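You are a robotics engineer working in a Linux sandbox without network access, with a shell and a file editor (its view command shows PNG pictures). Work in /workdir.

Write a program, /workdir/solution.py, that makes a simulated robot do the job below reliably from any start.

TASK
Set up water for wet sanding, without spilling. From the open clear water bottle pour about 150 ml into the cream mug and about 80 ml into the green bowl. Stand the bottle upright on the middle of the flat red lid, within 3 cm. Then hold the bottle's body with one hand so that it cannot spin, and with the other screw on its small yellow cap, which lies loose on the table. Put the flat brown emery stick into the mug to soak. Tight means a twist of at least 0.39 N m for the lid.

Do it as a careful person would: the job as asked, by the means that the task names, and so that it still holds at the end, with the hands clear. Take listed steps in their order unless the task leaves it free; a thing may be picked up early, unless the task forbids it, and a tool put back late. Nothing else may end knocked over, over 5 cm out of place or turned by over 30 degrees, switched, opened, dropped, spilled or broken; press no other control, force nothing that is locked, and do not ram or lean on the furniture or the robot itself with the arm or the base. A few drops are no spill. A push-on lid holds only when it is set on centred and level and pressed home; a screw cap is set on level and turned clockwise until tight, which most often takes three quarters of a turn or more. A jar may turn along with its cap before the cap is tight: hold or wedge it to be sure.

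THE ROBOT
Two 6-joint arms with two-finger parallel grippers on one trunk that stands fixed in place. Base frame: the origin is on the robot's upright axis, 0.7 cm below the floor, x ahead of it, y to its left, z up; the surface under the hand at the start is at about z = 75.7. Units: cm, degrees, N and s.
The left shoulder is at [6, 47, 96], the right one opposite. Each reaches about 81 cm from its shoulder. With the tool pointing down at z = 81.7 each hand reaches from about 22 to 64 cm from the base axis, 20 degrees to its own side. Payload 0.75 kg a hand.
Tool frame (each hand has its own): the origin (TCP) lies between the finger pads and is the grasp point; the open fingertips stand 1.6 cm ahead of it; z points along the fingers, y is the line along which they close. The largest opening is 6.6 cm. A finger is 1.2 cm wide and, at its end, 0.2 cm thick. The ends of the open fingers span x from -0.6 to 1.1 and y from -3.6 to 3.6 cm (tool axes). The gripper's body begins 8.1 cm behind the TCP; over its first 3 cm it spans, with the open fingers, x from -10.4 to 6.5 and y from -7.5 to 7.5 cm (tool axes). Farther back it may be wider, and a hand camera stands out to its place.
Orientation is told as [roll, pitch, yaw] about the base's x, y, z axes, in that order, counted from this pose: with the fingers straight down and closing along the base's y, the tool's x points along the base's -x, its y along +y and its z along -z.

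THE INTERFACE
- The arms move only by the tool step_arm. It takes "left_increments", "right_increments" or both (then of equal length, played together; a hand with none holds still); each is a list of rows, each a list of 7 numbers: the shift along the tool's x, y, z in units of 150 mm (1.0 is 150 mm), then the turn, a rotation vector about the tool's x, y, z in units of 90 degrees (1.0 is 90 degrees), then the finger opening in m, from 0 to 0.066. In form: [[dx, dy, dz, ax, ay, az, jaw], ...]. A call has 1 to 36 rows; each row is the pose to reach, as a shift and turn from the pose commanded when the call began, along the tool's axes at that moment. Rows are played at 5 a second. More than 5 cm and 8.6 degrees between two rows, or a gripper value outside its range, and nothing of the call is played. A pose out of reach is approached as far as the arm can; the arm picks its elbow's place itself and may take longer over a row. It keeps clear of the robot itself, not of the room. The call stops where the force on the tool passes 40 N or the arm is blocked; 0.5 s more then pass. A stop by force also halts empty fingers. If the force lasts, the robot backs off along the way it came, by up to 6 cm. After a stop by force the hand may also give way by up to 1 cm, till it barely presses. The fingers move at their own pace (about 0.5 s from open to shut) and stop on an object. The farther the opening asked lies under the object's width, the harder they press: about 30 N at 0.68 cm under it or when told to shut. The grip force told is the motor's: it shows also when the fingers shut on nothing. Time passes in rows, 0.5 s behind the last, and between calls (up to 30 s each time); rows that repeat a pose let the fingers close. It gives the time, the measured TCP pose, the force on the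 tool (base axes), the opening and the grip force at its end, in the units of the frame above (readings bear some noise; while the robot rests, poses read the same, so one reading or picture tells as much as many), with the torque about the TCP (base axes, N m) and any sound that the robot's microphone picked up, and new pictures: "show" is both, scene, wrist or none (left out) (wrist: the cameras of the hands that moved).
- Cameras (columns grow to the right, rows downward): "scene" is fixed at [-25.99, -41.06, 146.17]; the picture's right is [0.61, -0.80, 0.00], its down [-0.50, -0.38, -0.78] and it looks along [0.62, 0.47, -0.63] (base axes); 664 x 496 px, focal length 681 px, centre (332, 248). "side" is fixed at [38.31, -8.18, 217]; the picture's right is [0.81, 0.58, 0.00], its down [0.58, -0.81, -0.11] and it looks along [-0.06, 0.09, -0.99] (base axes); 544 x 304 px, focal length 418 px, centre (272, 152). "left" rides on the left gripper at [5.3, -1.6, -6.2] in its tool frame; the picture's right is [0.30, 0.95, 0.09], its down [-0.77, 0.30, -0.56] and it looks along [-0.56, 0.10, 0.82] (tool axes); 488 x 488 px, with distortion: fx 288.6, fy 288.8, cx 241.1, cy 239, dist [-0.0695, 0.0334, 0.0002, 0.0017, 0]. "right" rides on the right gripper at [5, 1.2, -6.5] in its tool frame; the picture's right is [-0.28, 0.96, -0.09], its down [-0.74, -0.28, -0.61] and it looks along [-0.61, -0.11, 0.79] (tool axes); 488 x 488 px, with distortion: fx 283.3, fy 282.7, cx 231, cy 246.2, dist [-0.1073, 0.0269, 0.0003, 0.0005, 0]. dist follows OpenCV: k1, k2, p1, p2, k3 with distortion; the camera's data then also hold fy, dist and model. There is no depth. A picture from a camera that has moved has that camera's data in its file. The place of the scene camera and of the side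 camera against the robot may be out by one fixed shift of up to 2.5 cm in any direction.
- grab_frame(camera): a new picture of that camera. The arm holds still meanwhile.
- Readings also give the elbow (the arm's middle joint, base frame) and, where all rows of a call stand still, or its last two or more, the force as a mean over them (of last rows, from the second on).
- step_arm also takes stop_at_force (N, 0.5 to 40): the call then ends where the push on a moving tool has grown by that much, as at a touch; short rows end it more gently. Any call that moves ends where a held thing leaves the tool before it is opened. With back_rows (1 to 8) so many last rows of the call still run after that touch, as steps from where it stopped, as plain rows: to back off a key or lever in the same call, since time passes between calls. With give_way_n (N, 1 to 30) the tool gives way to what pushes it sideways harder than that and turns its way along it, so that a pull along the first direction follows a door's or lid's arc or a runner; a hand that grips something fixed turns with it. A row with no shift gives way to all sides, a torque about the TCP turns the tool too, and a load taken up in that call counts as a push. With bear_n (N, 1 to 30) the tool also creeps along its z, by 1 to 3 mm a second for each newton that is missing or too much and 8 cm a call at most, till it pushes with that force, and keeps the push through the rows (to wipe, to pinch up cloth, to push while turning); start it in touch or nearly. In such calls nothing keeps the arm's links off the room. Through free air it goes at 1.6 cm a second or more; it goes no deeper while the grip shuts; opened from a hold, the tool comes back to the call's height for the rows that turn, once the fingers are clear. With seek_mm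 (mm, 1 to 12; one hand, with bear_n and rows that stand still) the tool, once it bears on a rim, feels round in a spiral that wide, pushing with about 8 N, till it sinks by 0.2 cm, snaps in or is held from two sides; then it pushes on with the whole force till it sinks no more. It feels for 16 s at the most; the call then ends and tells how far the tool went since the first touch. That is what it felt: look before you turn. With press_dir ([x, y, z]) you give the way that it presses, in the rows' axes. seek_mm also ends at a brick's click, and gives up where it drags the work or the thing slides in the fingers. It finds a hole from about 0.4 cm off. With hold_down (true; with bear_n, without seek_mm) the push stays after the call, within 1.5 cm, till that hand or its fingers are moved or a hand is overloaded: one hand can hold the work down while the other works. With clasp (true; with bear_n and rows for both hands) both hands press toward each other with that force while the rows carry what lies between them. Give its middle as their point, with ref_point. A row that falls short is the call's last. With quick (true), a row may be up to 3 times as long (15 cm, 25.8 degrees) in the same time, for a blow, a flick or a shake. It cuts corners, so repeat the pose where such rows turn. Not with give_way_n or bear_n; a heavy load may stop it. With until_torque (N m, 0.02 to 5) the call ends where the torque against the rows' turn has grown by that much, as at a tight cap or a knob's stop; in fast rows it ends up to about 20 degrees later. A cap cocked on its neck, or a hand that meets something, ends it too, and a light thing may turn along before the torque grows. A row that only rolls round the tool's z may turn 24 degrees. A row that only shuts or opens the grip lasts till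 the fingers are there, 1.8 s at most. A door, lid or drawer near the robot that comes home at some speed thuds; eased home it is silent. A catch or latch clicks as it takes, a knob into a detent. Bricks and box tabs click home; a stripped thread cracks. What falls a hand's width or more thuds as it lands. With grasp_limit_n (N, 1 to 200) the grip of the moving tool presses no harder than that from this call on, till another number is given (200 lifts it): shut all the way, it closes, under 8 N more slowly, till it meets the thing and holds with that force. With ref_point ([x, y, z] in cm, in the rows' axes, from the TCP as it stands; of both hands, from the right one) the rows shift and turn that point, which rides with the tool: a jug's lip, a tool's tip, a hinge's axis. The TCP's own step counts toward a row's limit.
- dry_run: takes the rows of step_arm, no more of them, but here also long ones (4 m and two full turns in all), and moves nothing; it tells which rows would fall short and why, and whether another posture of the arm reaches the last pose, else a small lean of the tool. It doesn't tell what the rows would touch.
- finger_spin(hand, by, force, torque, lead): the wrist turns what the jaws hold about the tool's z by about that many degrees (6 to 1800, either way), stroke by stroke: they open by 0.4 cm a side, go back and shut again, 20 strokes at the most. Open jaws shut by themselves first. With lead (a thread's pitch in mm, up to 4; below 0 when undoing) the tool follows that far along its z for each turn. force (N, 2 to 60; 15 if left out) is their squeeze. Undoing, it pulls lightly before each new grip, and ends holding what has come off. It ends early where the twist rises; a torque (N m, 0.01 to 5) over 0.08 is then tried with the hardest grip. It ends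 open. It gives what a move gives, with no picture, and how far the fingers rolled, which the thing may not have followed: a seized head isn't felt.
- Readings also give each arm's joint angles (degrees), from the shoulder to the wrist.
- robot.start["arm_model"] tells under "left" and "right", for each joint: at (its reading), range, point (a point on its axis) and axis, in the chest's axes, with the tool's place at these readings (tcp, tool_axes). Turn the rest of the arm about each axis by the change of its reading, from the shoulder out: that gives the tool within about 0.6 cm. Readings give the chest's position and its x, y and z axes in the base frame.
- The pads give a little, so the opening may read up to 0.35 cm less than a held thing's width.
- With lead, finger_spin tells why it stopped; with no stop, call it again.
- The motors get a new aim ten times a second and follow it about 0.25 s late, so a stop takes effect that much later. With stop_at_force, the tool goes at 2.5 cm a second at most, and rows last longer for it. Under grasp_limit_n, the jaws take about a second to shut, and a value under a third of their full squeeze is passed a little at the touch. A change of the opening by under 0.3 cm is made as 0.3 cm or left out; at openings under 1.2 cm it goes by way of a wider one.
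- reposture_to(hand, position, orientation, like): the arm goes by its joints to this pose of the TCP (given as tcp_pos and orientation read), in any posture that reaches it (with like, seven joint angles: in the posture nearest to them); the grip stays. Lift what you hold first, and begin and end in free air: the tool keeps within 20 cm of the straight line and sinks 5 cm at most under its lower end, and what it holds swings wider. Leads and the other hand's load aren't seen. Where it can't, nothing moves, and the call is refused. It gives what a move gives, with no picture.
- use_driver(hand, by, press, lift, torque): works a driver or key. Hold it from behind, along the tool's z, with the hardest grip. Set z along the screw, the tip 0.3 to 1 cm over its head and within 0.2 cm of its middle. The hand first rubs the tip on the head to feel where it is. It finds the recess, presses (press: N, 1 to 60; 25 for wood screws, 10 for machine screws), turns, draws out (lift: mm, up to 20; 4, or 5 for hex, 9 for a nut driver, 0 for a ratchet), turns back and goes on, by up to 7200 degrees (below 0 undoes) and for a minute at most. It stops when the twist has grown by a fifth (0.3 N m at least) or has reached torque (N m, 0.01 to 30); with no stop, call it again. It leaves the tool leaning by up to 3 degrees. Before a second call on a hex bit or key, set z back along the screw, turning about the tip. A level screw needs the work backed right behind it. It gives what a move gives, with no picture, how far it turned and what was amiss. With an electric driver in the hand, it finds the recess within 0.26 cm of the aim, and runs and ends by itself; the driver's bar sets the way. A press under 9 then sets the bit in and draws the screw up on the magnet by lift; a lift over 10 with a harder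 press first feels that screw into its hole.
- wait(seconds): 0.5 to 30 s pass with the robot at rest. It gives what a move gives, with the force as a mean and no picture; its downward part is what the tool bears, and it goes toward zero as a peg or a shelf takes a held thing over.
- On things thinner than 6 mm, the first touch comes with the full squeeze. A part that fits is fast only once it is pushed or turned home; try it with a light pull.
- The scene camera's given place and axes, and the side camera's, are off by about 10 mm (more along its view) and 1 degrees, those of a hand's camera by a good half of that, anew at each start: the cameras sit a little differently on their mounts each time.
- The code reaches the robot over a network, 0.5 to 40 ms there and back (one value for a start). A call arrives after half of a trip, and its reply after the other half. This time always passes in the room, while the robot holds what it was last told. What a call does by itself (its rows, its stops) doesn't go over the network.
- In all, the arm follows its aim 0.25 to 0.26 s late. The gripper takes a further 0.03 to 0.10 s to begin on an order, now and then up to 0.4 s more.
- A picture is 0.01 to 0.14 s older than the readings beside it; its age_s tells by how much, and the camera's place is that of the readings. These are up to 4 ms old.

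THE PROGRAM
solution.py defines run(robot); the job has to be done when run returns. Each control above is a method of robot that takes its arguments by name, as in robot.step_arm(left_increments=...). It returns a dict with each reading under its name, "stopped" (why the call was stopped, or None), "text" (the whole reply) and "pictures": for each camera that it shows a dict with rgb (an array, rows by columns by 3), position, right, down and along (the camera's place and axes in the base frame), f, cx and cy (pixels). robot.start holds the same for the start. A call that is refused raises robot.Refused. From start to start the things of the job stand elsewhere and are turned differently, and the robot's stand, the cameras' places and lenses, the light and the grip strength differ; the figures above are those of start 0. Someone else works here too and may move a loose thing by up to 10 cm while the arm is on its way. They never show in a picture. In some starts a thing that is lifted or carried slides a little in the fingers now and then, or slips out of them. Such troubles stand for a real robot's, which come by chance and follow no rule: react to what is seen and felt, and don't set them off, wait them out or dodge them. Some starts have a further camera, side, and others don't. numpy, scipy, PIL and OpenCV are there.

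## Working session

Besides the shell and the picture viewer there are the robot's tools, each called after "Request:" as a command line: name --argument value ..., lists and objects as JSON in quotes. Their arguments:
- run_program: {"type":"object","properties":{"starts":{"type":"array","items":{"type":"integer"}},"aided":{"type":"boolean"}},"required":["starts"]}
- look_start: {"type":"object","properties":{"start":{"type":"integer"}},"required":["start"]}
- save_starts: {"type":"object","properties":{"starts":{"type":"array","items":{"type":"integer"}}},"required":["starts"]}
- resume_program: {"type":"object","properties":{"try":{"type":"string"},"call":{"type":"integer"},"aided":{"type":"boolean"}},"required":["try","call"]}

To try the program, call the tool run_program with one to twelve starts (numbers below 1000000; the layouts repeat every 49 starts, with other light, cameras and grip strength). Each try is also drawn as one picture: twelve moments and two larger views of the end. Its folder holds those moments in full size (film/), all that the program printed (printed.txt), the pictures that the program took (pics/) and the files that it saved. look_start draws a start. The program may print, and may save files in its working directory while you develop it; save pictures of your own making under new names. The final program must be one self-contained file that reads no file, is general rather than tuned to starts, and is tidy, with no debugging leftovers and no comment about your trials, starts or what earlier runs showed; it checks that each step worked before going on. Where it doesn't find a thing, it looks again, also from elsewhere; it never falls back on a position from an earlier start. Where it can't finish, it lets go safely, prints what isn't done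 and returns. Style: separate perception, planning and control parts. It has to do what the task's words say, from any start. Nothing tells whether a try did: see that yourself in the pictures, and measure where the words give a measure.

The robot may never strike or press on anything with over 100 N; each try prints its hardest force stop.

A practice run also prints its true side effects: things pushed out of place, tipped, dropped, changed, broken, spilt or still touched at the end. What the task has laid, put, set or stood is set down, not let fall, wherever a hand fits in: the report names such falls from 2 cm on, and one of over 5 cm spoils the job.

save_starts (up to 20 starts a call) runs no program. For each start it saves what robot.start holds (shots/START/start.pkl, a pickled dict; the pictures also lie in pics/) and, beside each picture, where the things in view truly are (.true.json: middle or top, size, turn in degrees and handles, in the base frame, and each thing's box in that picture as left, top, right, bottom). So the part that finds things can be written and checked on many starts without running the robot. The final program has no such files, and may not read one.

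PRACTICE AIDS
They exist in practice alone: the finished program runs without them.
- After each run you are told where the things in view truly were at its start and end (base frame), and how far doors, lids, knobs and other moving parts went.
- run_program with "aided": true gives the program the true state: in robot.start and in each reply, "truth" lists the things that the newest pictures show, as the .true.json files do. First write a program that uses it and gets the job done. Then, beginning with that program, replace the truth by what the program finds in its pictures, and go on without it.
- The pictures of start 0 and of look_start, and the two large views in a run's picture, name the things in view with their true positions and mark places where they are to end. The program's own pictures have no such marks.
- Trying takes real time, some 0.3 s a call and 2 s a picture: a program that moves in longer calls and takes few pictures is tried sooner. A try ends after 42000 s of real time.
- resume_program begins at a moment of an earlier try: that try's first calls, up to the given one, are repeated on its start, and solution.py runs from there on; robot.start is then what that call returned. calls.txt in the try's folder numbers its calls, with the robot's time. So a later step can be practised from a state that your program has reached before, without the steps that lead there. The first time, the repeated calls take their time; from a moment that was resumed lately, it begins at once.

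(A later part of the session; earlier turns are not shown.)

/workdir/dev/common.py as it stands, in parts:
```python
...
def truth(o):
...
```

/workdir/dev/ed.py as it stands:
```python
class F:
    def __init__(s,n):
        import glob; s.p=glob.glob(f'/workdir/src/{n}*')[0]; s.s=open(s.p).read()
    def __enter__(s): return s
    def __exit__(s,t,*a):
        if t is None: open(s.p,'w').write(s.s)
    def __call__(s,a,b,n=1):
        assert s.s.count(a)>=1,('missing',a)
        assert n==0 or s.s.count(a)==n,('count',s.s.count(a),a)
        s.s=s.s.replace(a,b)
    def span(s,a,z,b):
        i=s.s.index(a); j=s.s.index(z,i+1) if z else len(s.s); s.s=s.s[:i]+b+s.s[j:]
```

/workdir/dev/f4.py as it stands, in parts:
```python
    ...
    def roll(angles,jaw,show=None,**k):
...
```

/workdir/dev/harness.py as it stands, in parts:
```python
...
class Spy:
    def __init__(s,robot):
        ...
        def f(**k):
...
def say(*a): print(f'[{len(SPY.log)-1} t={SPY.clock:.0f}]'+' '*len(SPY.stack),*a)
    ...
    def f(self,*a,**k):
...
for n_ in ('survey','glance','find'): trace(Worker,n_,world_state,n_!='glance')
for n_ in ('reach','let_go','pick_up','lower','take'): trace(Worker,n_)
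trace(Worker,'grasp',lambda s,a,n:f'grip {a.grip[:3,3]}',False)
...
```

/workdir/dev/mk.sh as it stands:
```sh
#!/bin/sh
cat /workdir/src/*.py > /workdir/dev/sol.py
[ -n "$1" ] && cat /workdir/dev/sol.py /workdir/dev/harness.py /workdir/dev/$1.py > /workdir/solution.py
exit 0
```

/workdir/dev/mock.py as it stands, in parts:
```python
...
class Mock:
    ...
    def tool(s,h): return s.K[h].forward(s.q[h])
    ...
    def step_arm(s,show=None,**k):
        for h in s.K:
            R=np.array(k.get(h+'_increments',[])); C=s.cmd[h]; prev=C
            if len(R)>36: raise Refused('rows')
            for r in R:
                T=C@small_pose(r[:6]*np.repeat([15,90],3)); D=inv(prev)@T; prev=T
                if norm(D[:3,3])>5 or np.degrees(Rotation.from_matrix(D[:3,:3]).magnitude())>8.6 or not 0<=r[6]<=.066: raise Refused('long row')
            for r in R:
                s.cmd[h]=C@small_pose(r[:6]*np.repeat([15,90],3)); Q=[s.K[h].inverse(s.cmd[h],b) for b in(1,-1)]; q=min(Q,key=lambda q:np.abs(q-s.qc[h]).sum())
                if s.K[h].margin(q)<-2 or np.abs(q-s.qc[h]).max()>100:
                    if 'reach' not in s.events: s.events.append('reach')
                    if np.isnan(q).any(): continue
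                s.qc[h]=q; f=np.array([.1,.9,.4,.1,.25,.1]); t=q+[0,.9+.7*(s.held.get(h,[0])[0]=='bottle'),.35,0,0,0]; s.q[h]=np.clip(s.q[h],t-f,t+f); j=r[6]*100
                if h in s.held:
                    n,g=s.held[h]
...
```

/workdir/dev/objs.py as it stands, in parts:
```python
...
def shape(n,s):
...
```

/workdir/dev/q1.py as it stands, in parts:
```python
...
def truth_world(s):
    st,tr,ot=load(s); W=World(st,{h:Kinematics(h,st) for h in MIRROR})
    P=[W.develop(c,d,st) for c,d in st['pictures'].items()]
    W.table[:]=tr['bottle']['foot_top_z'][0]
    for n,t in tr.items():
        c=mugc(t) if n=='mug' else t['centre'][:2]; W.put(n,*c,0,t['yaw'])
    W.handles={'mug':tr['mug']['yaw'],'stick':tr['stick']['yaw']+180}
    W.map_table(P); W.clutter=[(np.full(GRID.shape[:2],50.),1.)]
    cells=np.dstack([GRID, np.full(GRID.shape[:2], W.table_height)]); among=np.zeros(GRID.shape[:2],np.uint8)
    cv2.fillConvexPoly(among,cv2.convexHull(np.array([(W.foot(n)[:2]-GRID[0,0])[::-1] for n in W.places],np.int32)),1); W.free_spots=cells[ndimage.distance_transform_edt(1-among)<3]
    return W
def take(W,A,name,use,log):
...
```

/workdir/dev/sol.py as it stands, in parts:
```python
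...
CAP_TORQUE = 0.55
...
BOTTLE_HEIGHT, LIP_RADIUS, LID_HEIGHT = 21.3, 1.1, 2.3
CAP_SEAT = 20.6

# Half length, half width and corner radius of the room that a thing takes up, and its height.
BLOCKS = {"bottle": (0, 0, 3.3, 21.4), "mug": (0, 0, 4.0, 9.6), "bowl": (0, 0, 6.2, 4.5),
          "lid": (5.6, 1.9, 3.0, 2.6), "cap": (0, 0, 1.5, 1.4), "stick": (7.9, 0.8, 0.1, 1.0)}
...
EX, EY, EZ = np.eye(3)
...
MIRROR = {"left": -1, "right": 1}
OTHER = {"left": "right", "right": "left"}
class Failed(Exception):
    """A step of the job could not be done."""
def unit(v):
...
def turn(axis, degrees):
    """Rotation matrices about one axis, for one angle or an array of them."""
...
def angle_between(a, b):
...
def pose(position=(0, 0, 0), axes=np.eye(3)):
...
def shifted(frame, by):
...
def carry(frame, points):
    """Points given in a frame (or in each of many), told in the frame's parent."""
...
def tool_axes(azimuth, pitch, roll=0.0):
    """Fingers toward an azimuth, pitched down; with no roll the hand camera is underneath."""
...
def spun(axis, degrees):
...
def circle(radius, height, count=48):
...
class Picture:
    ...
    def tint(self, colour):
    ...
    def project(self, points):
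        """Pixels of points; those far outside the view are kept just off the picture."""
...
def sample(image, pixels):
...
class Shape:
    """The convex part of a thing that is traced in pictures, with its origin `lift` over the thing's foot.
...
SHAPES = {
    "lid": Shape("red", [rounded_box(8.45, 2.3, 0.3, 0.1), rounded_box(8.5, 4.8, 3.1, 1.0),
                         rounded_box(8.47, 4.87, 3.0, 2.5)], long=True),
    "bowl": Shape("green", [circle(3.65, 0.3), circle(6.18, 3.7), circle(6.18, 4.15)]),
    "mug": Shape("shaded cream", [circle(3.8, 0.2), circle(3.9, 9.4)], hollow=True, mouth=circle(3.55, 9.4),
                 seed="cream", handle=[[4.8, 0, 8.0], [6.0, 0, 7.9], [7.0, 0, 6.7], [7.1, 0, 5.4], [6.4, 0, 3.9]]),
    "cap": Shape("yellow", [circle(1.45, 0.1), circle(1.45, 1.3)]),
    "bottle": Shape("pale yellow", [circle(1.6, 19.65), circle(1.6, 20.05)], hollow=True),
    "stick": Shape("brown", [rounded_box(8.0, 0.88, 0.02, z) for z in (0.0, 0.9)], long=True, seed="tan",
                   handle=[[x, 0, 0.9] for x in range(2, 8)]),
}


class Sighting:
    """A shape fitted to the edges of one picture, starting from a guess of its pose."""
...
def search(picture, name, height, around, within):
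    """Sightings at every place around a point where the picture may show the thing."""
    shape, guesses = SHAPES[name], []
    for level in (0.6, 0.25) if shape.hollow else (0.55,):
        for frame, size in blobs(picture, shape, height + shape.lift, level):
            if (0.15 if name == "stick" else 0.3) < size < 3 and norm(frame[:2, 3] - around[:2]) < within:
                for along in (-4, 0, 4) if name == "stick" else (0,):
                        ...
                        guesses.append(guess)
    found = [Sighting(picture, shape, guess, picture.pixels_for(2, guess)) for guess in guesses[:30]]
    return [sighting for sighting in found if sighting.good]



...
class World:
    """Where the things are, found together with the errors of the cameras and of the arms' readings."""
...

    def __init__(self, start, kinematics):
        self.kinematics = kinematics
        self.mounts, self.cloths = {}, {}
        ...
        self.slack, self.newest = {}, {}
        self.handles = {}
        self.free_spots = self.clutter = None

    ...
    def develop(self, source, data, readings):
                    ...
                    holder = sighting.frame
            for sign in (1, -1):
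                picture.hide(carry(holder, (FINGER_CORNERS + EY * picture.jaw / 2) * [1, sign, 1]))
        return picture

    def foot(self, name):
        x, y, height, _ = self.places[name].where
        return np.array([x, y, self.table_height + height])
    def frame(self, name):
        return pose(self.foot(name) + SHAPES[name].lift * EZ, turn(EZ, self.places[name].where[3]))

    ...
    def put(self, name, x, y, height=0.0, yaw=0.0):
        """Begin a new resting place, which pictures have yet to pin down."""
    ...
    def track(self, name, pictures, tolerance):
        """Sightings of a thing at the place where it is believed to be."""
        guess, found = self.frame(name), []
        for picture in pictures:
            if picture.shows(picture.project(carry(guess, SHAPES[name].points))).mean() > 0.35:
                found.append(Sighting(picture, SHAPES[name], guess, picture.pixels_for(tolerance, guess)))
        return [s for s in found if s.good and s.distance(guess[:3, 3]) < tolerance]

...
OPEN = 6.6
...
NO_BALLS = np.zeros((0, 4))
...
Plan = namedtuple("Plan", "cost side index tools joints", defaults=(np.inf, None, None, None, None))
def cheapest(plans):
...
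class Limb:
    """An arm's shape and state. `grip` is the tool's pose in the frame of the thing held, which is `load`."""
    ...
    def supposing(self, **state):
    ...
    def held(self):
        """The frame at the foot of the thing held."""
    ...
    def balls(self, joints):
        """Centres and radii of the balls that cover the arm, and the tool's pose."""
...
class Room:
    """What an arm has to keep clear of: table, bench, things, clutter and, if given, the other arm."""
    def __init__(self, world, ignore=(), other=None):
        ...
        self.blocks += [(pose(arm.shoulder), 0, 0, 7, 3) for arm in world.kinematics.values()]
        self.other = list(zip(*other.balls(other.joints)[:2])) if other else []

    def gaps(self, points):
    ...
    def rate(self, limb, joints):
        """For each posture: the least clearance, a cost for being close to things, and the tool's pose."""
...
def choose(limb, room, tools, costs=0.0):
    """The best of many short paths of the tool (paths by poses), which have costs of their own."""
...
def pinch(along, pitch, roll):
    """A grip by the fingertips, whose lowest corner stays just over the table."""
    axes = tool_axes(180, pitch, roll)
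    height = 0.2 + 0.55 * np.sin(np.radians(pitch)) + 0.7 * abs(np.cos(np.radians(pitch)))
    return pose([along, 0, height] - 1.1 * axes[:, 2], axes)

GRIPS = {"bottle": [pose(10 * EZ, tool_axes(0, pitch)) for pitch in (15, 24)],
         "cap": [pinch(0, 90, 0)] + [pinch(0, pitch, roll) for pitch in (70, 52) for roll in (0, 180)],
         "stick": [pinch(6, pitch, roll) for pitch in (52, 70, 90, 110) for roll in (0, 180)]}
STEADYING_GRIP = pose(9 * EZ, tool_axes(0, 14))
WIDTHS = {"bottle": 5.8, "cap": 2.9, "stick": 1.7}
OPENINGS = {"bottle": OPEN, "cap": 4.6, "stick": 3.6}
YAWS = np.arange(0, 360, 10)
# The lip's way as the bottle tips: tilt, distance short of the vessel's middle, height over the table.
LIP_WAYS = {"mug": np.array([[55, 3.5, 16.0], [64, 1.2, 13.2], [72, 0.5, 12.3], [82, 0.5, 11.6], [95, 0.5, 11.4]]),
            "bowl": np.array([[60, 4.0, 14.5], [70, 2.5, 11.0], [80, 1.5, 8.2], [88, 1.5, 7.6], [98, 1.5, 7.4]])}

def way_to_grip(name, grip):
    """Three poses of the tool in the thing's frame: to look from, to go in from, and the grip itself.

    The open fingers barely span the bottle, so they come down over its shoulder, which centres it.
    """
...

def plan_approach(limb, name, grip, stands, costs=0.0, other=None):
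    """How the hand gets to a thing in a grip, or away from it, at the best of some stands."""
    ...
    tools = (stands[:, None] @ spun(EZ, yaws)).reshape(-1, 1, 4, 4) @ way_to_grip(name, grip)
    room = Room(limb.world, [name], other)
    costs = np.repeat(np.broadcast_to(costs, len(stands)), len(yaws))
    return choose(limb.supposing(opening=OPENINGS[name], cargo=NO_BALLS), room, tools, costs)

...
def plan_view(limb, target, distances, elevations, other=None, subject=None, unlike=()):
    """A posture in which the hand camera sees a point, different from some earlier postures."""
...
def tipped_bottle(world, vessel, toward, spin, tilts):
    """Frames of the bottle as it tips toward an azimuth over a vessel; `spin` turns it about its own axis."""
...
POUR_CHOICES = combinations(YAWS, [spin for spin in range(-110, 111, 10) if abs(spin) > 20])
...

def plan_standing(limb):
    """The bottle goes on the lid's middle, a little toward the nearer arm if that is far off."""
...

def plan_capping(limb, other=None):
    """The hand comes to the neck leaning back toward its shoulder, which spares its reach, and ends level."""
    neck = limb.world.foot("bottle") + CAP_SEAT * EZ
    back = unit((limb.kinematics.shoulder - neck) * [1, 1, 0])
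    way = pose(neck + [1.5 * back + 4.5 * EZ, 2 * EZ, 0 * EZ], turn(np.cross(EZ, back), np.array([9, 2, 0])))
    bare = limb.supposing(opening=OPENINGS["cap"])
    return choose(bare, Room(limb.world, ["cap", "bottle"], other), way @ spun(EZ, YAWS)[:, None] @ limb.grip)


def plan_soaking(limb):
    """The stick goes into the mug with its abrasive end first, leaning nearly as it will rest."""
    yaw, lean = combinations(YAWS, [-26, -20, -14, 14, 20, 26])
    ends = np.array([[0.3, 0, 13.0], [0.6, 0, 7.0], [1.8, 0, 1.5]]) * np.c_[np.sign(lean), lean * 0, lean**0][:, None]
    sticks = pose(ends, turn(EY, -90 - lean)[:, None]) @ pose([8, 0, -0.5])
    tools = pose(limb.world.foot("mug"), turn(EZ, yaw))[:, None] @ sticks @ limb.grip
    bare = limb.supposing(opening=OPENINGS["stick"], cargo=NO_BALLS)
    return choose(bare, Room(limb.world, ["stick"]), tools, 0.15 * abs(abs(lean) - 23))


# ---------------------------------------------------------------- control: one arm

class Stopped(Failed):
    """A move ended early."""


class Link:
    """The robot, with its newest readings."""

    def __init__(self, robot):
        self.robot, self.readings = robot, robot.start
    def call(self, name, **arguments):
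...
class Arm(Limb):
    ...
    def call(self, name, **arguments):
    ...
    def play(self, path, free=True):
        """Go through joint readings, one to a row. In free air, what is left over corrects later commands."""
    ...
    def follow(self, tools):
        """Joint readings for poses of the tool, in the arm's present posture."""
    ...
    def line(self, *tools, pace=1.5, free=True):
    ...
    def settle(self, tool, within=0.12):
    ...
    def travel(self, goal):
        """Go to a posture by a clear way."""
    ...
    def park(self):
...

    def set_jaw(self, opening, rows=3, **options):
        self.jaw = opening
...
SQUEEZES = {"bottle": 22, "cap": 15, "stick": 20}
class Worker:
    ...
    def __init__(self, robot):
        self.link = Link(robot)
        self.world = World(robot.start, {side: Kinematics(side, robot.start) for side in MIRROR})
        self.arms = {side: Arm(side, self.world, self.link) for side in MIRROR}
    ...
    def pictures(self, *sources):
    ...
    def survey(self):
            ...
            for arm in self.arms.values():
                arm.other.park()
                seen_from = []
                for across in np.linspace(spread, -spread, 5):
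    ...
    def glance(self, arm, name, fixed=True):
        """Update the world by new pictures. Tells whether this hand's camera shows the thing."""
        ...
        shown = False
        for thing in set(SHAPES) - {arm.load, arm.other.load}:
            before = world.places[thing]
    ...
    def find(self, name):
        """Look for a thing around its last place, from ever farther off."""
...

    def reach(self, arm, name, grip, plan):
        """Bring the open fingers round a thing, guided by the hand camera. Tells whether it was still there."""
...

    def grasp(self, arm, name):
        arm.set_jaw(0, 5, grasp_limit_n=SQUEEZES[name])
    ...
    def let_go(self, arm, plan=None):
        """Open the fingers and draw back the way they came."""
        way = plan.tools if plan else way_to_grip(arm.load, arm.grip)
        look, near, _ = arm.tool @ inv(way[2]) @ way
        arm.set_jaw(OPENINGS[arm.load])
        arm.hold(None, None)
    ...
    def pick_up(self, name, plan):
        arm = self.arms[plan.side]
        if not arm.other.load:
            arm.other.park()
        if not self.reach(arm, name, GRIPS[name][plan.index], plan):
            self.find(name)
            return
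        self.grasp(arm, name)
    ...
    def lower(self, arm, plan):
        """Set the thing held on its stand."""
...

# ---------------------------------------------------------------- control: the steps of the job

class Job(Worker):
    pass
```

View /workdir/tmp/a.png

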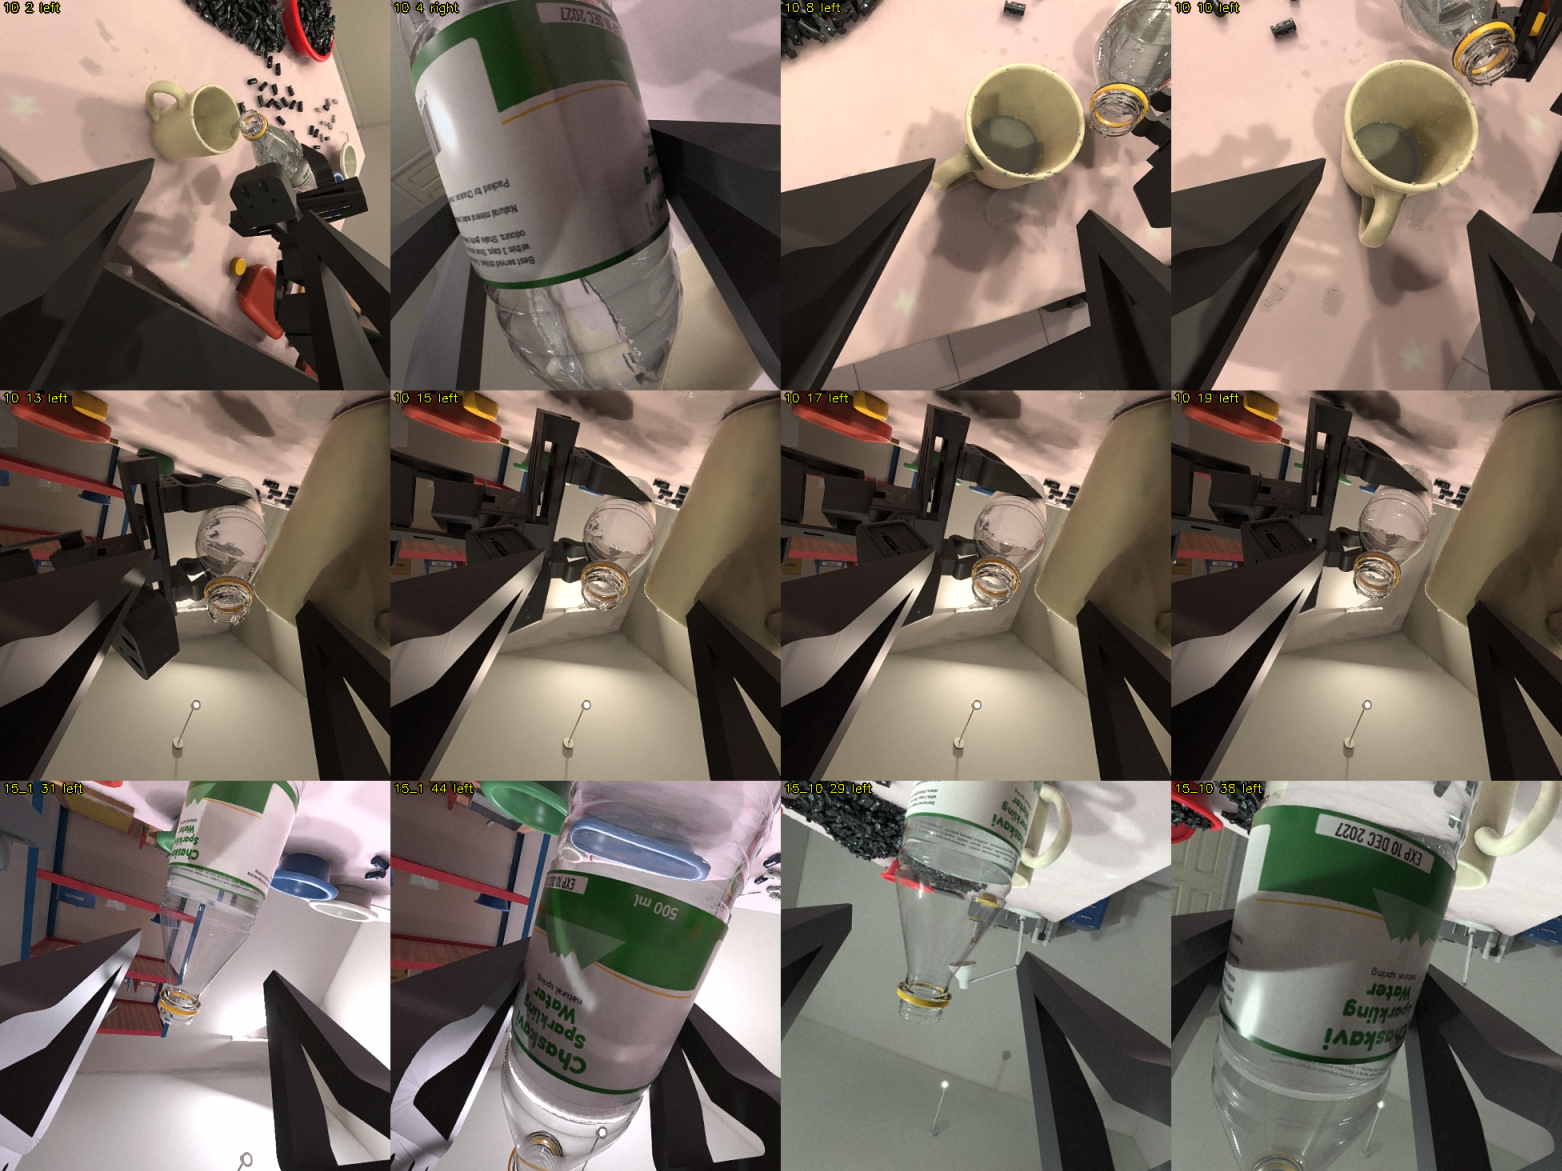

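```bash
cd /workdir/dev; cat > /tmp/e.py <<'EOF'
from ed import F
with F('05') as f:
    f('CAP_SEAT = 20.6','CAP_SEAT = 20.7'); f('(0, 0, 3.3, 21.4)','(0, 0, 3.3, 22.0)')
with F('20') as f:
    f('''Shape("yellow", [circle(1.45, 0.1), circle(1.45, 1.3)])''','''Shape("yellow", [circle(1.5, 0.05), circle(1.5, 1.15), circle(1.38, 1.3)])''')
    f('''handle=[[x, 0, 0.9] for x in range(2, 8)]),
}
''','''handle=[[x, 0, 0.9] for x in range(2, 8)]),
}
CAPPED_BOTTLE = Shape("yellow", [circle(1.6, 19.65), circle(1.5, CAP_SEAT + 1.15), circle(1.38, CAP_SEAT + 1.3)])
''')
with F('30') as f:
    f('''        self.handles = {}
''','''        self.shapes, self.handles = dict(SHAPES), {}
''')
    f('''return pose(self.foot(name) + SHAPES[name].lift''','''return pose(self.foot(name) + self.shapes[name].lift''')
    f('''        guess, found = self.frame(name), []''','''        shape, guess, found = self.shapes[name], self.frame(name), []''')
    f('carry(guess, SHAPES[name].points)','carry(guess, shape.points)'); f('Sighting(picture, SHAPES[name], guess','Sighting(picture, shape, guess')
    f('def __init__(self, start, kinematics)','def __init__(self, kinematics)')
with F('50') as f:
    f('''        self.other = list(zip(*other.balls(other.joints)[:2])) if other else []
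''','''        for sign in (1, -1):
            unseen = max([64] + [sign * world.foot(name)[1] + 28 for name in world.places])
            self.blocks.append((pose(sign * (unseen + 50) * EY), 200, 50, 0, 200))
        centres, radii, _ = other.balls(other.joints) if other else np.zeros((3, 0))
        self.other = list(zip(centres.reshape(-1, 3), itertools.cycle(radii)))
''')
with F('60') as f:
    f('''"cap": [pinch(0, 90, 0)] + [pinch(0, pitch, roll) for pitch in (70, 52) for roll in (0, 180)],''','''"cap": [pinch(0, pitch, 180) for pitch in (45, 56, 68)],''')
    f('pinch(6, pitch','pinch(5.5, pitch')
    f('height = 0.2 + 0.55','height = 0.05 + 0.55')
    f('STEADYING_GRIP = pose(9 * EZ, tool_axes(0, 14))','''STEADYING_GRIPS = [pose(9.5 * EZ, tool_axes(0, pitch)) for pitch in (4, 14, 24)]
SCREWING_GRIP = shifted(pinch(0, 90, 180), 0.1 * EZ)
STROKE = 60''')
    f.span('LIP_WAYS = ','\n\n\ndef way_to','''LIP_WAYS = {"mug": np.array([[52, 3.5, 18.4], [64, 1.2, 14.2], [72, 0.5, 12.0], [82, 0.5, 11.4], [93, 0.5, 11.5]]),
            "bowl": np.array([[58, 4.0, 16.6], [70, 2.5, 12.2], [80, 1.0, 8.2], [88, 1.0, 7.6], [98, 1.0, 7.4]])}''')
    f('''    room = Room(limb.world, [name], other)
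''','')
    f('cargo=NO_BALLS), room, tools, costs)','cargo=NO_BALLS), Room(limb.world, [name]), tools, costs)')
    f('stands, costs=0.0, other=None)','stands, costs=0.0)')
    f.span('def plan_capping','def plan_soaking','''def plan_capping(limb, other=None):
    """The hand looks at the neck from beside it, leaning back to spare its reach, and ends level on it.

    If the other hand holds the bottle, a stroke of screwing follows.
    """
    neck = limb.world.foot("bottle") + CAP_SEAT * EZ
    back = unit((limb.kinematics.shoulder - neck) * [1, 1, 0])
    way = pose(neck + np.outer([3.4, 2, 0], EZ), turn(np.cross(EZ, back), np.array([9, 2, 0])))
    tools = way @ spun(EZ, YAWS)[:, None] @ shifted(limb.grip, np.outer([4, 0, 0], EX))
    if other:
        tools = np.concatenate([tools, tools[:, 2:] @ spun(EZ, np.array([0.5, 1.1]) * STROKE)], axis=1)
    return choose(limb.supposing(opening=OPENINGS["cap"]), Room(limb.world, ["cap", "bottle"], other), tools)


def plan_screwing(limb, holder):
    return plan_capping(limb.supposing(grip=SCREWING_GRIP), holder)


def plan_steadying(limb, other):
    """How one hand holds the standing bottle, counting what it costs the other to turn the cap."""
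    stand = limb.world.stand("bottle")[None]
    plan = cheapest(plan_approach(limb, "bottle", grip, stand) for grip in STEADYING_GRIPS)
    if not plan.side:
        return plan
    cost = plan.cost + plan_screwing(other, limb.supposing(joints=plan.joints[2])).cost
    return cheapest([Plan(), plan._replace(cost=cost)])


''')
    f('''def plan_standing(limb):''','''def plan_watching(limb, vessel, pourer):
    """A view into a vessel, past the other arm in all its pouring postures."""
    mouth = limb.world.foot(vessel) + BLOCKS[vessel][3] * EZ
    return plan_view(limb, mouth, (22, 26, 31, 37, 44, 52, 62), (56, 62, 50, 44, 39), pourer, vessel)


def plan_standing(limb):''')
with F('70') as f:
    f('''    def set_jaw(self''','''    def roll(self, degrees, per_row, **options):
        """Turn the last joint alone. Tells whether the torque asked for ended the turn."""
        angles = np.linspace(0, degrees, int(abs(degrees) / per_row) + 2)[1:]
        change = np.eye(6)[5] * MIRROR[self.side] * degrees
        self.command, self.aim = self.command + change, self.aim + change
        stopped = self.step(np.outer(angles, np.eye(6)[5]), **options)["stopped"]
        return "torque" in (stopped or "")

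    def set_jaw(self''')
with F('80') as f:
    f('World(robot.start, {','World({')
    f('set(SHAPES) - {arm.load, arm.other.load}','sorted(set(world.places) - {arm.load, arm.other.load})')
    f.span('    def reach(','    def grasp','''    def reach(self, arm, name, plan, opening):
        """Bring the open fingers round a thing, guided by the hand camera. Tells whether it was still there."""
        world, way = self.world, inv(self.world.stand(name)) @ plan.tools
        if abs(arm.opening - opening) > 0.3:
            arm.set_jaw(opening, 1)
        arm.travel(plan.joints[0])
        for stage in (0, 1):
            shown = self.glance(arm, name, fixed=stage == 0)
            near, grip = world.stand(name) @ way[1:3]
            if not shown or norm(grip - plan.tools[2]) > 2:
                arm.line(plan.tools[0])
                self.find(name)
                return False
            arm.line(near, pace=1.0)
        arm.settle(near, 0.2)
        arm.line(grip, pace=0.5)
        arm.settle(grip, 0.2)
        return True

''')
    f('look, near, _ = arm.tool @ inv(way[2]) @ way\n        arm.set_jaw(OPENINGS[arm.load])','look, near = arm.tool @ inv(way[2]) @ way[:2]\n        arm.set_jaw(OPENINGS.get(arm.load) or min(arm.opening + 1.5, OPEN))')
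    f('''        if not arm.other.load:
            arm.other.park()
''','''        arm.other.park()
''',2)
    f('''        if not self.reach(arm, name, GRIPS[name][plan.index], plan):
            self.find(name)
''','''        if not self.reach(arm, name, plan, OPENINGS[name]):
''')
    f.s=f.s.rstrip()+'''

    def bring(self, name, use, target):
        """Carry a thing to where its use begins, and correct the plan by a look at it and at the target."""
        for _ in range(4):
            arm, plan = self.take(name, use)
            way = inv(self.world.stand(target)) @ plan.tools @ inv(arm.grip)
            arm.other.park()
            arm.travel(plan.joints[0])
            if not self.glance(arm, target):
                self.find(target)
            tools = self.world.stand(target) @ way @ arm.grip
            if norm(tools[-1] - plan.tools[-1]) < 1.5:
                return arm, plan._replace(tools=tools)
        raise Failed(f"the {name} could not be brought to the {target}")

'''
with F('90') as f:
    f.s='''
# ---------------------------------------------------------------- control: the steps of the job

class Job(Worker):
    def pour(self, vessel):
        world = self.world
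        arm, plan = self.bring("bottle", partial(plan_pour, vessel), vessel)
        view = plan_watching(arm.other, vessel, arm.supposing(joints=plan.joints))
        if not view.side:
            raise Failed(f"the free hand cannot look into the {vessel}")
        arm.other.travel(view.joints[0])
        self.glance(arm.other, vessel, fixed=False)
        toward, spin = (choices[plan.index] for choices in POUR_CHOICES)
        self.tip(arm, vessel, lambda tilts: tipped_bottle(world, vessel, toward, spin, np.asarray(tilts)) @ arm.grip)

    def stand_bottle(self):
        arm, plan = self.bring("bottle", plan_standing, "lid")
        self.lower(arm, plan)
        self.let_go(arm)
        if not self.glance(arm, "bottle"):
            self.find("bottle")
        if norm((self.world.foot("bottle") - self.world.foot("lid"))[:2]) > 2.8:
            raise Failed("the bottle stands off the lid's middle")

    def set_cap(self):
        """Dab the cap on the neck, at spots around its aim if need be, until it sinks over the rim."""
        world = self.world
        arm, plan = self.bring("cap", plan_capping, "bottle")
        arm.other.park()
        arm.line(plan.tools[1])
        heights = []
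        for offset in [0 * EX, *circle(0.2, 0, 4), 0 * EX, *circle(0.36, 0, 7)]:
            seat = shifted(plan.tools[2], offset)
            arm.line(shifted(seat, 1.7 * EZ), pace=0.5)
            arm.line(shifted(seat, 1.0 * EZ), pace=0.3)
            arm.line(shifted(seat, -0.5 * EZ), pace=0.2, free=False)
            heights.append(arm.tool[2, 3] - seat[2, 3])
            if heights[-1] < max(0.25, np.median(heights) - 0.35):
                break
            arm.line(shifted(arm.tool, EZ), pace=0.3)
        else:
            arm.line(plan.tools[0])
            raise Failed("the cap does not sink over the neck")
        self.let_go(arm, plan)
        world.put("cap", *world.foot("bottle")[:2])
        if not shows_cap(self.pictures(arm.side)[0], world.stand("bottle")):
            self.find("cap")
            raise Failed("the cap did not stay on the neck")
        del world.places["cap"]
        world.shapes["bottle"] = CAPPED_BOTTLE

    def screw_cap(self):
        hold = cheapest(plan_steadying(arm, arm.other) for arm in self.arms.values())
        if not hold.side:
            raise Failed("the bottle is not within reach of both hands")
        holder, spinner = self.arms[hold.side], self.arms[OTHER[hold.side]]
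        spinner.park()
        if not self.reach(holder, "bottle", hold, OPEN):
            raise Failed("the bottle was not where it had been")
        try:
            holder.set_jaw(0, 5, grasp_limit_n=SQUEEZES["bottle"])
            plan = plan_screwing(spinner, holder)
            if abs(holder.opening - WIDTHS["bottle"]) > 0.9 or not plan.side:
                raise Failed("the bottle is not held well")
            if not self.reach(spinner, "bottle", plan, OPENINGS["cap"]):
                raise Failed("the cap was not seen on the bottle")
            try:
                self.tighten(spinner)
            finally:
                self.let_go(spinner, plan)
                spinner.park()
        finally:
            self.let_go(holder, hold)

    def stroke(self, arm, seat, degrees, squeeze, torque):
        """Turn the cap once and take the open fingers back. Tells how far it went and whether the torque was met."""
        arm.settle(seat, 0.25)
        arm.set_jaw(0, 4, grasp_limit_n=squeeze)
        if abs(arm.opening - WIDTHS["cap"]) > 0.4:
            raise Failed("the fingers missed the cap")
        before = arm.joints[5]
        met = arm.roll(degrees, abs(degrees) / 8, until_torque=torque)
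        turned = (arm.joints[5] - before) * MIRROR[arm.side]
        arm.set_jaw(4.0, 2)
        arm.roll(-turned, 15)
        return turned, met

    def tighten(self, arm):
        """Run the cap down with a light grip, then twist it home with a firm one. If it binds early, back off first."""
        seat, total = arm.tool, 0.0
        for _ in range(20):
            turned, met = self.stroke(arm, shifted(seat, -min(total, 270) / 900 * EZ), STROKE, 15, 0.15)
            total += turned
            if met and total > 130:
                break
            if met:
                for _ in range(int(total / STROKE) + 2):
                    self.stroke(arm, seat, -STROKE, 20, 0.6)
                total = 0.0
        else:
            raise Failed("the cap does not run down its thread")
        if not any(self.stroke(arm, shifted(seat, -0.3 * EZ), 18, 45, torque)[1]
                   for torque in (CAP_TORQUE, CAP_TORQUE, 0.48, 0.43)):
            raise Failed("the cap does not get tight")

    def soak_stick(self):
        arm, plan = self.bring("stick", plan_soaking, "mug")
        arm.other.park()
        arm.line(plan.tools[0])
        arm.line(*plan.tools[1:], pace=0.8, free=False)
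        self.let_go(arm)


def run(robot):
    job = Job(robot)
    for step in (job.survey, partial(job.pour, "mug"), partial(job.pour, "bowl"), job.stand_bottle, job.set_cap,
                 job.screw_cap, job.soak_stick):
        step()
'''
with F('20') as f:
    f.s+='''
def shows_cap(picture, bottle):
    """Whether the top of the bottle's neck is yellow all over."""
    pixels = picture.project(carry(bottle, circle(0.7, CAP_SEAT + 1.3)))
    return sample(picture.tint("yellow"), pixels[None]).mean() > 0.6

'''
EOF
PYTHONPATH=. python3 /tmp/e.py
sed -i "s/for n_ in ('reach','let_go','pick_up','lower','take'): trace(Worker,n_)/for n_ in ('reach','let_go','pick_up','lower','take','bring'): trace(Worker,n_)\nfor n_ in ('pour','stand_bottle','set_cap','screw_cap','soak_stick'): trace(Job,n_)\ntrace(Job,'stroke',lambda s,a,*r:arm_state(a),False)/" harness.py
sed -i 's/World(st,{/World({/' q1.py
cat > f5.py <<'EOF'

def tip(self,arm,vessel,at):
    W=self.world; t0=LIP_WAYS[vessel][0,0]; a,b={'mug':(71,85),'bowl':(79,90)}[vessel]
    arm.line(at(t0)); self.glance(arm.other,vessel,False)
    arm.line(*at(np.linspace(t0,a,6)),pace=1.2)
    for t in np.arange(a+1,b+.1,1):
        arm.play(arm.follow(at([t])),False); self.pictures(arm.other.side); say('tilt',t,angle_between(arm.held[:3,2],EZ),SPY.truth['bottle'].get('tilt'))
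    arm.play(arm.follow(at(np.linspace(b-4,t0,8)))); self.glance(arm.other,vessel,False); self.glance(arm,vessel,False)
    arm.call('wait',seconds=2); self.glance(arm.other,vessel,False)
Job.tip=tip
EOF
sh mk.sh f5; python3 mock.py 'range(49)' 2>&1 | cut -c1-170
```

```text
0 sim 292 cpu 14 pics 88 ml 134/87/0 lid 0.7  ['<run_path>.Failed: the bottle is not within reach of both hands']
1 sim 228 cpu 12 pics 84 ml 115/92/0 lid 0.3  ['<run_path>.Failed: the bottle is not within reach of both hands']
2 sim 286 cpu 14 pics 88 ml 87/103/0 lid 0.3  ['<run_path>.Failed: the bottle is not within reach of both hands']
3 sim 204 cpu 13 pics 82 ml 89/97/0 lid 0.4  ['<run_path>.Failed: the cap could not be taken in a way that serves']
4 sim 138 cpu 9 pics 42 ml 146/0/0 lid 53.1  ['<run_path>.Failed: no clear way for the left arm']
5 sim 249 cpu 10 pics 52 ml 134/0/0 lid 43.2 reach ['<run_path>.Failed: the left arm is held up on its way']
6 sim 226 cpu 12 pics 84 ml 127/75/0 lid 0.0  ['<run_path>.Failed: the bottle is not within reach of both hands']
7 sim 218 cpu 12 pics 81 ml 134/76/0 lid 0.8  ['<run_path>.Failed: the bottle is not within reach of both hands']
8 sim 275 cpu 14 pics 88 ml 89/104/0 lid 0.1  ['<run_path>.Failed: the bottle is not within reach of both hands']
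9 sim 221 cpu 13 pics 84 ml 156/78/0 lid 0.4  ['<run_path>.Failed: the bottle is not within reach of both hands']
10 sim 92 cpu 7 pics 23 ml 0/0/0 lid 48.1  ['<run_path>.Failed: the mug is not to be seen']
11 sim 137 cpu 9 pics 45 ml 66/0/0 lid 44.5  ['<run_path>.Failed: no clear way for the left arm']
12 sim 93 cpu 7 pics 22 ml 0/0/0 lid 27.1  ['<run_path>.Failed: the mug is not to be seen']
13 sim 227 cpu 13 pics 84 ml 143/93/0 lid 0.4  ['<run_path>.Failed: the bottle is not within reach of both hands']
14 sim 188 cpu 12 pics 76 ml 135/98/0 lid 0.6  ['<run_path>.Failed: the cap could not be taken in a way that serves']
15 sim 185 cpu 12 pics 76 ml 137/92/0 lid 0.4  ['<run_path>.Failed: the cap could not be taken in a way that serves']
16 sim 280 cpu 14 pics 92 ml 120/89/0 lid 1.1  ['<run_path>.Failed: the robot refused step_arm: long row']
17 sim 277 cpu 14 pics 89 ml 145/87/0 lid 1.5  ['<run_path>.Failed: the robot refused step_arm: long row']
18 sim 135 cpu 9 pics 42 ml 95/0/0 lid 41.4  ['<run_path>.Failed: no clear way for the left arm']
19 sim 199 cpu 12 pics 82 ml 103/89/0 lid 0.3  ['<run_path>.Failed: the cap could not be taken in a way that serves']
20 sim 256 cpu 13 pics 84 ml 90/68/27 lid 0.7  ['<run_path>.Failed: the bottle is not within reach of both hands']
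21 sim 136 cpu 10 pics 51 ml 150/0/0 lid 47.9  ['<run_path>.Failed: no clear way for the left arm']
22 sim 151 cpu 9 pics 45 ml 102/0/0 lid 26.1  ['<run_path>.Failed: no clear way for the left arm']
23 sim 198 cpu 12 pics 76 ml 140/99/0 lid 0.3  ['<run_path>.Failed: the cap could not be taken in a way that serves']
24 sim 243 cpu 13 pics 84 ml 95/83/0 lid 0.7  ['<run_path>.Failed: the bottle is not within reach of both hands']
25 sim 200 cpu 12 pics 76 ml 88/85/0 lid 0.6  ['<run_path>.Failed: no clear way for the left arm']
26 sim 138 cpu 9 pics 45 ml 0/0/334 lid 20.1  ['<run_path>.Failed: no clear way for the left arm']
27 sim 268 cpu 14 pics 95 ml 117/101/0 lid 0.0  ['<run_path>.Failed: no clear way for the left arm']
28 sim 284 cpu 14 pics 88 ml 151/84/0 lid 0.5  ['<run_path>.Failed: the bottle is not within reach of both hands']
29 sim 198 cpu 13 pics 76 ml 79/94/0 lid 0.2  ['<run_path>.Failed: the cap could not be taken in a way that serves']
30 sim 204 cpu 12 pics 79 ml 87/97/0 lid 0.3  ["<run_path>.Failed: a move is out of the left arm's reach"]
31 sim 231 cpu 13 pics 89 ml 148/39/58 lid 0.0  ["<run_path>.Failed: a move is out of the left arm's reach"]
32 sim 218 cpu 13 pics 84 ml 96/75/0 lid 0.2  ['<run_path>.Failed: the bottle is not within reach of both hands']
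33 sim 203 cpu 12 pics 76 ml 107/89/0 lid 0.2  ['<run_path>.Failed: the cap could not be taken in a way that serves']
34 sim 222 cpu 13 pics 84 ml 68/95/0 lid 0.2  ['<run_path>.Failed: the bottle is not within reach of both hands']
35 sim 87 cpu 7 pics 20 ml 0/0/0 lid 21.8  ['<run_path>.Failed: no clear way for the left arm']
36 sim 239 cpu 13 pics 84 ml 78/100/0 lid 0.2  ['<run_path>.Failed: the bottle is not within reach of both hands']
37 sim 193 cpu 12 pics 76 ml 125/102/0 lid 0.1  ['<run_path>.Failed: the cap could not be taken in a way that serves']
38 sim 267 cpu 14 pics 95 ml 109/96/0 lid 0.2  ['<run_path>.Failed: no clear way for the right arm']
39 sim 125 cpu 9 pics 45 ml 118/0/0 lid 37.6  ['<run_path>.Failed: no clear way for the left arm']
40 sim 310 cpu 14 pics 88 ml 142/83/0 lid 0.2  ['<run_path>.Failed: the bottle is not within reach of both hands']
41 sim 225 cpu 13 pics 84 ml 156/89/0 lid 0.2  ['<run_path>.Failed: the bottle is not within reach of both hands']
42 sim 127 cpu 9 pics 45 ml 141/0/0 lid 45.2  ['<run_path>.Failed: no clear way for the left arm']
43 sim 289 cpu 14 pics 88 ml 121/90/0 lid 0.2  ['<run_path>.Failed: the bottle is not within reach of both hands']
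44 sim 229 cpu 13 pics 84 ml 70/93/0 lid 0.4  ['<run_path>.Failed: the bottle is not within reach of both hands']
45 sim 128 cpu 10 pics 45 ml 140/0/0 lid 12.2  ['<run_path>.Failed: no clear way for the left arm']
46 sim 153 cpu 10 pics 51 ml 141/0/0 lid 49.2  ['<run_path>.Failed: no clear way for the left arm']
47 sim 232 cpu 13 pics 84 ml 138/86/0 lid 0.2  ['<run_path>.Failed: the bottle is not within reach of both hands']
48 sim 225 cpu 13 pics 84 ml 100/88/0 lid 0.1  ['<run_path>.Failed: the bottle is not within reach of both hands']
```

```bash
cd /tmp/m; for s in 4 11 18 21 22 25 26 27 35 38 39 42 45 46 5 30 31 10; do echo "== $s"; grep -m1 -B2 RAISED $s/printed.txt | sed 's/ t=[0-9]*//; s/  */ /g; s/F=.*//; s/lid \[.*//; s/RAISED.*/R/' | cut -c1-120; done
```

```text
== 4
[82] take(bottle, .) -> (left,Plan(4.0 left #445 [ 55. 59. 59. -96. 41. 11.])) 
[83] r travel([ 10. -35. 115. -63. 28.4 -115. ]) -> None dq=[ 0.7 0.9 0.1 -0.9 0.7 0.5] q=[ 11. -34. 115. -64. 29. -114.
[83] l travel([ 48.1 49.5 70.9 -103.3 18.9 52. ]) R
== 11
[84] take(bottle, .) -> (left,Plan(2.6 left #463 [ 56. 50. 81. -100. 52. 25.])) 
[85] r travel([ 10. -35. 115. 133.4 -28.7 17.9]) -> None dq=[ 0.8 1. 0. -1.4 -0.1 1. ] q=[ 11. -34. 115. 132. -29. 19.] 
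[85] l travel([ 49.1 39.4 93.5 -115.4 31.3 72.2]) R
== 18
[80] take(bottle, .) -> (left,Plan(2.7 left #445 [ 57. 55. 71. -99. 51. 19.])) 
[81] r travel([ 10. -35. 115. -90.5 33.3 -106.5]) -> None dq=[ 0.7 0.9 0. -0.4 0.6 -0.1] q=[ 11. -34. 115. -91. 34. -107
[81] l travel([ 49.4 43.6 81.5 -97.2 25.9 48.6]) R
== 21
[91] take(bottle, .) -> (left,Plan(2.8 left #445 [ 55. 54. 71. 77. -42. -160.])) 
[92] r travel([ 10. -35. 115. 63.2 22.1 72.3]) -> None dq=[ 0.7 1.2 0. -1.1 -0.6 0.5] q=[ 11. -34. 115. 62. 22. 73.] 
[92] l travel([ 47.7 45. 80.6 63.3 -20.4 -114.3]) R
== 22
[86] take(bottle, .) -> (left,Plan(2.4 left #481 [ 48. 53. 78. 85. -61. -157.])) 
[87] r travel([ 10. -35. 115. -56.7 33.4 -115.1]) -> None dq=[ 0.9 1. -0.1 -1. 0.7 0.7] q=[ 11. -34. 115. -58. 34. -114.
[87] l travel([ 40.4 39.1 92. 82.6 -35.6 -123.1]) R
== 25
[146] reach(left, cap, Plan(5.3 left #1 [ 48. 36. 103. 49. 48. 62.]), 4.60)
[147] l set_jaw(4.60, 1) -> None q=[ 43. 41. 80. -103. -83. 62.] 
[147] l travel([ 41.2 25.8 103. 41.5 58.5 66.6]) R
== 26
[83] take(bottle, .) -> (left,Plan(4.0 left #427 [ 59. 60. 63. -103. 45. 17.])) 
[84] r travel([ 10. -35. 115. 29.1 23.7 133.5]) -> None dq=[ 0.9 1.2 -0.1 -2.4 -0.3 1.9] q=[ 11. -34. 115. 27. 23. 135.]
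[84] l travel([ 51.3 49.6 72.3 -94.5 19.6 40.6]) R
== 27
[186] find(bottle)
[187] r travel([47.3 7.7 71.9 22.1 78.4 78.8]) -> None dq=[-0. 0.1 -0. -0.1 -0. -0. ] q=[47. 8. 72. 22. 78. 79.] 
[190] l travel([ 43.7 16.6 57.5 28.2 75.9 136.3]) R
== 35
[36] l line([41.8 7.4 92.5]) -> None err=[-0.03 -0.06 0.66] [-0.8 -0.3 -0. ] q=[ 69. 43. 79. -76. 83. 122.] 
[36] take(bottle, .) -> (left,Plan(2.8 left #374 [ 7. 29. 131. 128. 68. 100.])) 
[36] l travel([ 3.5 29.2 122. 108.2 61.4 153.9]) R
== 38
[184] find(bottle)
[185] l travel([ 34.5 -20.4 99.2 -9.3 67.2 124.3]) -> None dq=[ 0. 0.6 0.1 -0.1 0. 0.1] q=[ 34. -20. 99. -9. 67. 124.] 
[188] r travel([ 68. 12.8 76.6 -1.6 32.2 140.6]) R
== 39
[83] take(bottle, .) -> (left,Plan(3.0 left #445 [ 52. 56. 68. 75. -40. -160.])) 
[84] r travel([ 10. -35. 115. 24.7 19.2 112.4]) -> None dq=[ 0.7 1.2 -0.1 -2.3 -0.2 1.9] q=[ 11. -34. 115. 22. 19. 114.]
[84] l travel([ 44.8 47. 77.5 60.4 -18. -112.7]) R
== 42
[82] take(bottle, .) -> (left,Plan(6.4 left #427 [ 54. 66. 50. -97. 41. 8.])) 
[83] r travel([ 10. -35. 115. -32.2 26.1 -119. ]) -> None dq=[ 0.7 1. -0.1 -1.4 0. 1.1] q=[ 11. -34. 115. -34. 26. -118.
[83] l travel([ 46.7 55.9 58.6 -68.7 16.9 13.7]) R
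== 45
[81] take(bottle, .) -> (left,Plan(4.6 left #445 [ 57. 61. 59. 82. -41. -166.])) 
[82] r travel([ 10. -35. 115. 119. -40. 54.4]) -> None dq=[ 0.7 0.9 0.1 -0.7 -0.5 0.4] q=[ 11. -34. 115. 118. -40. 55.] 
[82] l travel([ 49.5 51.4 71.2 69.8 -20.1 -120.1]) R
== 46
[93] take(bottle, .) -> (left,Plan(6.7 left #427 [ 62. 66. 48. -93. 38. 4.])) 
[94] r travel([ 10. -35. 115. -152.9 -23.1 -42. ]) -> None dq=[ 1.2 1.3 0.1 -3.2 0.5 2.6] q=[ 11. -34. 115. -156. -23. -
[94] l travel([ 54.6 55.8 60.9 -93.5 15.6 40.2]) R
== 5
[106] glance(right, bowl) -> False 
[106] find(bowl)
[119] l travel([ 60.5 43.4 69.4 120.5 -20.2 49.2]) R
== 30
[147] l travel([ 58.4 13.1 123.4 25.9 11. 147.6]) -> None dq=[ 0.1 -0.5 -0.2 -2.9 -0.3 2.7] q=[ 58. 13. 123. 23. 11. 150
[150] glance(left, cap) -> True 
[150] l line([28.5 5. 80.7]) R
== 31
[167] glance(left, bottle) -> True 
[167] bring(cap, ., bottle) -> (left,Plan(1.1 left #10 [ 61. 30. 61. 8. 69. 159.])) 
[167] l line([ 31.4 -4.4 102.6]) R
== 10
[41] glance(left, mug) -> False 
[41] find(mug)
[41] find(mug) R
```

```bash
cd /workdir/dev; sed -i 's/magnitude())>8.6 or/magnitude())>(8.6 if r[:5].any() else 24) or/' mock.py
cat > /tmp/d.py <<'EOF'
from q1 import *
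np.set_printoptions(suppress=True,precision=1,linewidth=200)
W=truth_world(1); A={h:Limb(h,W) for h in MIRROR}; W.put('bottle',*W.foot('lid')[:2],2.3); del W.places['cap']
for g in STEADYING_GRIPS:
    p=plan_approach(A['left'],'bottle',g,W.stand('bottle')[None]); print(p.cost,p.joints)
    H=A['left'].supposing(joints=p.joints[2]); print(plan_screwing(A['right'],H).cost)
    q=plan_capping(A['right'].supposing(grip=SCREWING_GRIP)); print(q.cost,Room(W,['bottle'],H).rate(A['right'],q.joints)[0])
EOF
PYTHONPATH=. python3 /tmp/d.py; cd /tmp/m; grep "mug" 26/printed.txt | sed 's/lid \[.*mug \[/mug [/; s/; cap.*//' | cut -c1-130 | head; sed 's/lid \[.*mug \[/mug [/; s/; cap.*//' 10/printed.txt | grep -A3 "glance(left, mug"|cut -c1-130;  grep -B3 -m1 "screw_cap" 1/printed.txt | cut -c1-200
```

```text
[26 t=69]  survey() -> None mug [-0.4 -0.4  0.8] ri8sc9si8
[26 t=69]  pour(mug)
[26 t=69]   bring(bottle, ., mug)
[30 t=74]       glance(left, bottle) -> True mug [-0.5 -0.3  0.9] ri8sc9si8
[32 t=77]       glance(left, bottle) -> True mug [-0.5 -0.3  0.9] ri8sc9si8
[41 t=101]    glance(left, mug) -> False mug [-0.5 -0.3  0.9] sc7si8
[41 t=101]    find(mug)
[45 t=109]    find(mug) -> None mug [-0.5 -0.3  0.9] ri8sc7si7
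[45 t=109]   bring(bottle, ., mug) -> (left,Plan(3.2 left #201 [  67.   32.  126. -113.   73. -103.]))  cpu 1.4
[47 t=110]   glance(right, mug) -> True mug [-0.5 -0.2  0.9] ri9
[41 t=92]    glance(left, mug) -> False mug [-0.6 -0.6  1. ] sc9si8
[41 t=92]    find(mug)
[41 t=92]    find(mug) RAISED Failed('the mug is not to be seen')
[41 t=92]   bring(bottle, ., mug) RAISED Failed('the mug is not to be seen')
[165 t=225]   l set_jaw(4.60) -> None q=[  56.   23.   84. -136.  -50.  -71.] F=[0, 0, 0] jaw=4.6 0 
[166 t=227]   l line([ 27.6  -5.1 101.1]) -> None err=[-0.02  0.02  0.11] [-0.1  0.   0. ] q=[  56.   21.   83. -135.  -50.  -71.] F=[0, 0, 0] jaw=4.6 0 
[167 t=228]   l line([ 28.6  -1.  101.9]) -> None err=[-0.01 -0.03 -0.09] [ 0.1  0.  -0. ] q=[  52.   13.   96. -125.  -46.  -88.] F=[0, 0, 0] jaw=4.6 0 
[168 t=228]  screw_cap()Traceback (most recent call last):
  File "/tmp/d.py", line 1, in <module>
    from q1 import *
  File "/workdir/dev/q1.py", line 3, in <module>
    from common import load,mugc
  File "/workdir/dev/common.py", line 1, in <module>
    import pickle, json, glob, numpy as np, cv2
ModuleNotFoundError: No module named 'cv2'
```

```bash
cd /workdir/dev; python3 - < /tmp/d.py; grep -A8 "glance(right, mug" /tmp/m/26/printed.txt | sed 's/lid \[.*//' | cut -c1-150 | head -12
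```

```text
0.8466080318751181 [[  41.1   40.4   91.6   94.5   79.1 -132. ]
 [  48.2   42.7   87.    98.7   73.5 -130.3]
 [  48.2   52.7   84.6  100.9   74.8 -138.1]]
0.5406094544333668
0.2293324663507024 [4.2 4.1 3. ]
0.5272976973404051 [[  41.2   43.6   77.1   78.5   81.9 -119.7]
 [  47.9   44.4   75.4   81.5   76.3 -117.8]
 [  47.9   53.1   74.7   83.5   75.3 -126. ]]
1.3284479808760676
0.2293324663507024 [1.6 2.2 1.3]
0.45728300868059846 [[  42.5   40.4   76.1   69.2   77.5 -113.6]
 [  49.2   41.5   73.9   71.3   72.2 -110.5]
 [  49.2   49.4   74.9   74.3   69.6 -119.5]]
inf
0.2293324663507024 [-0.5  0.  -0.9]
[47 t=110]   glance(right, mug) -> True 
[48 t=112]  l line([38.7 14.3 87.3]) -> None err=[-0.06 -0.02  0.14] [-0.4  0.2  0.1] q=[  67.   30.  115.  -90.   62. -162.] F=[0, 0, 0] jaw=5.7 15 
[49 t=112]   glance(right, mug, False) -> True 
[50 t=114]  l line([38.7 14.3 87.2], [38.6 14.6 86.6], [38.4 15.  85.9], [38.3 15.4 85.3], [38.2 15.6 84.9], [38.2 15.7 84.6]) -> None err=[-0.02  0.0
[52 t=115]  tilt 72.0 72.1442628874812 72
[54 t=116]  tilt 73.0 73.28254437723842 73
[56 t=117]  tilt 74.0 74.30749351613203 74
[58 t=118]  tilt 75.0 75.26037476081787 75
[60 t=119]  tilt 76.0 76.21563468147603 76
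[62 t=120]  tilt 77.0 77.23693467568357 77
[64 t=121]  tilt 78.0 78.29585497421695 78
--
```

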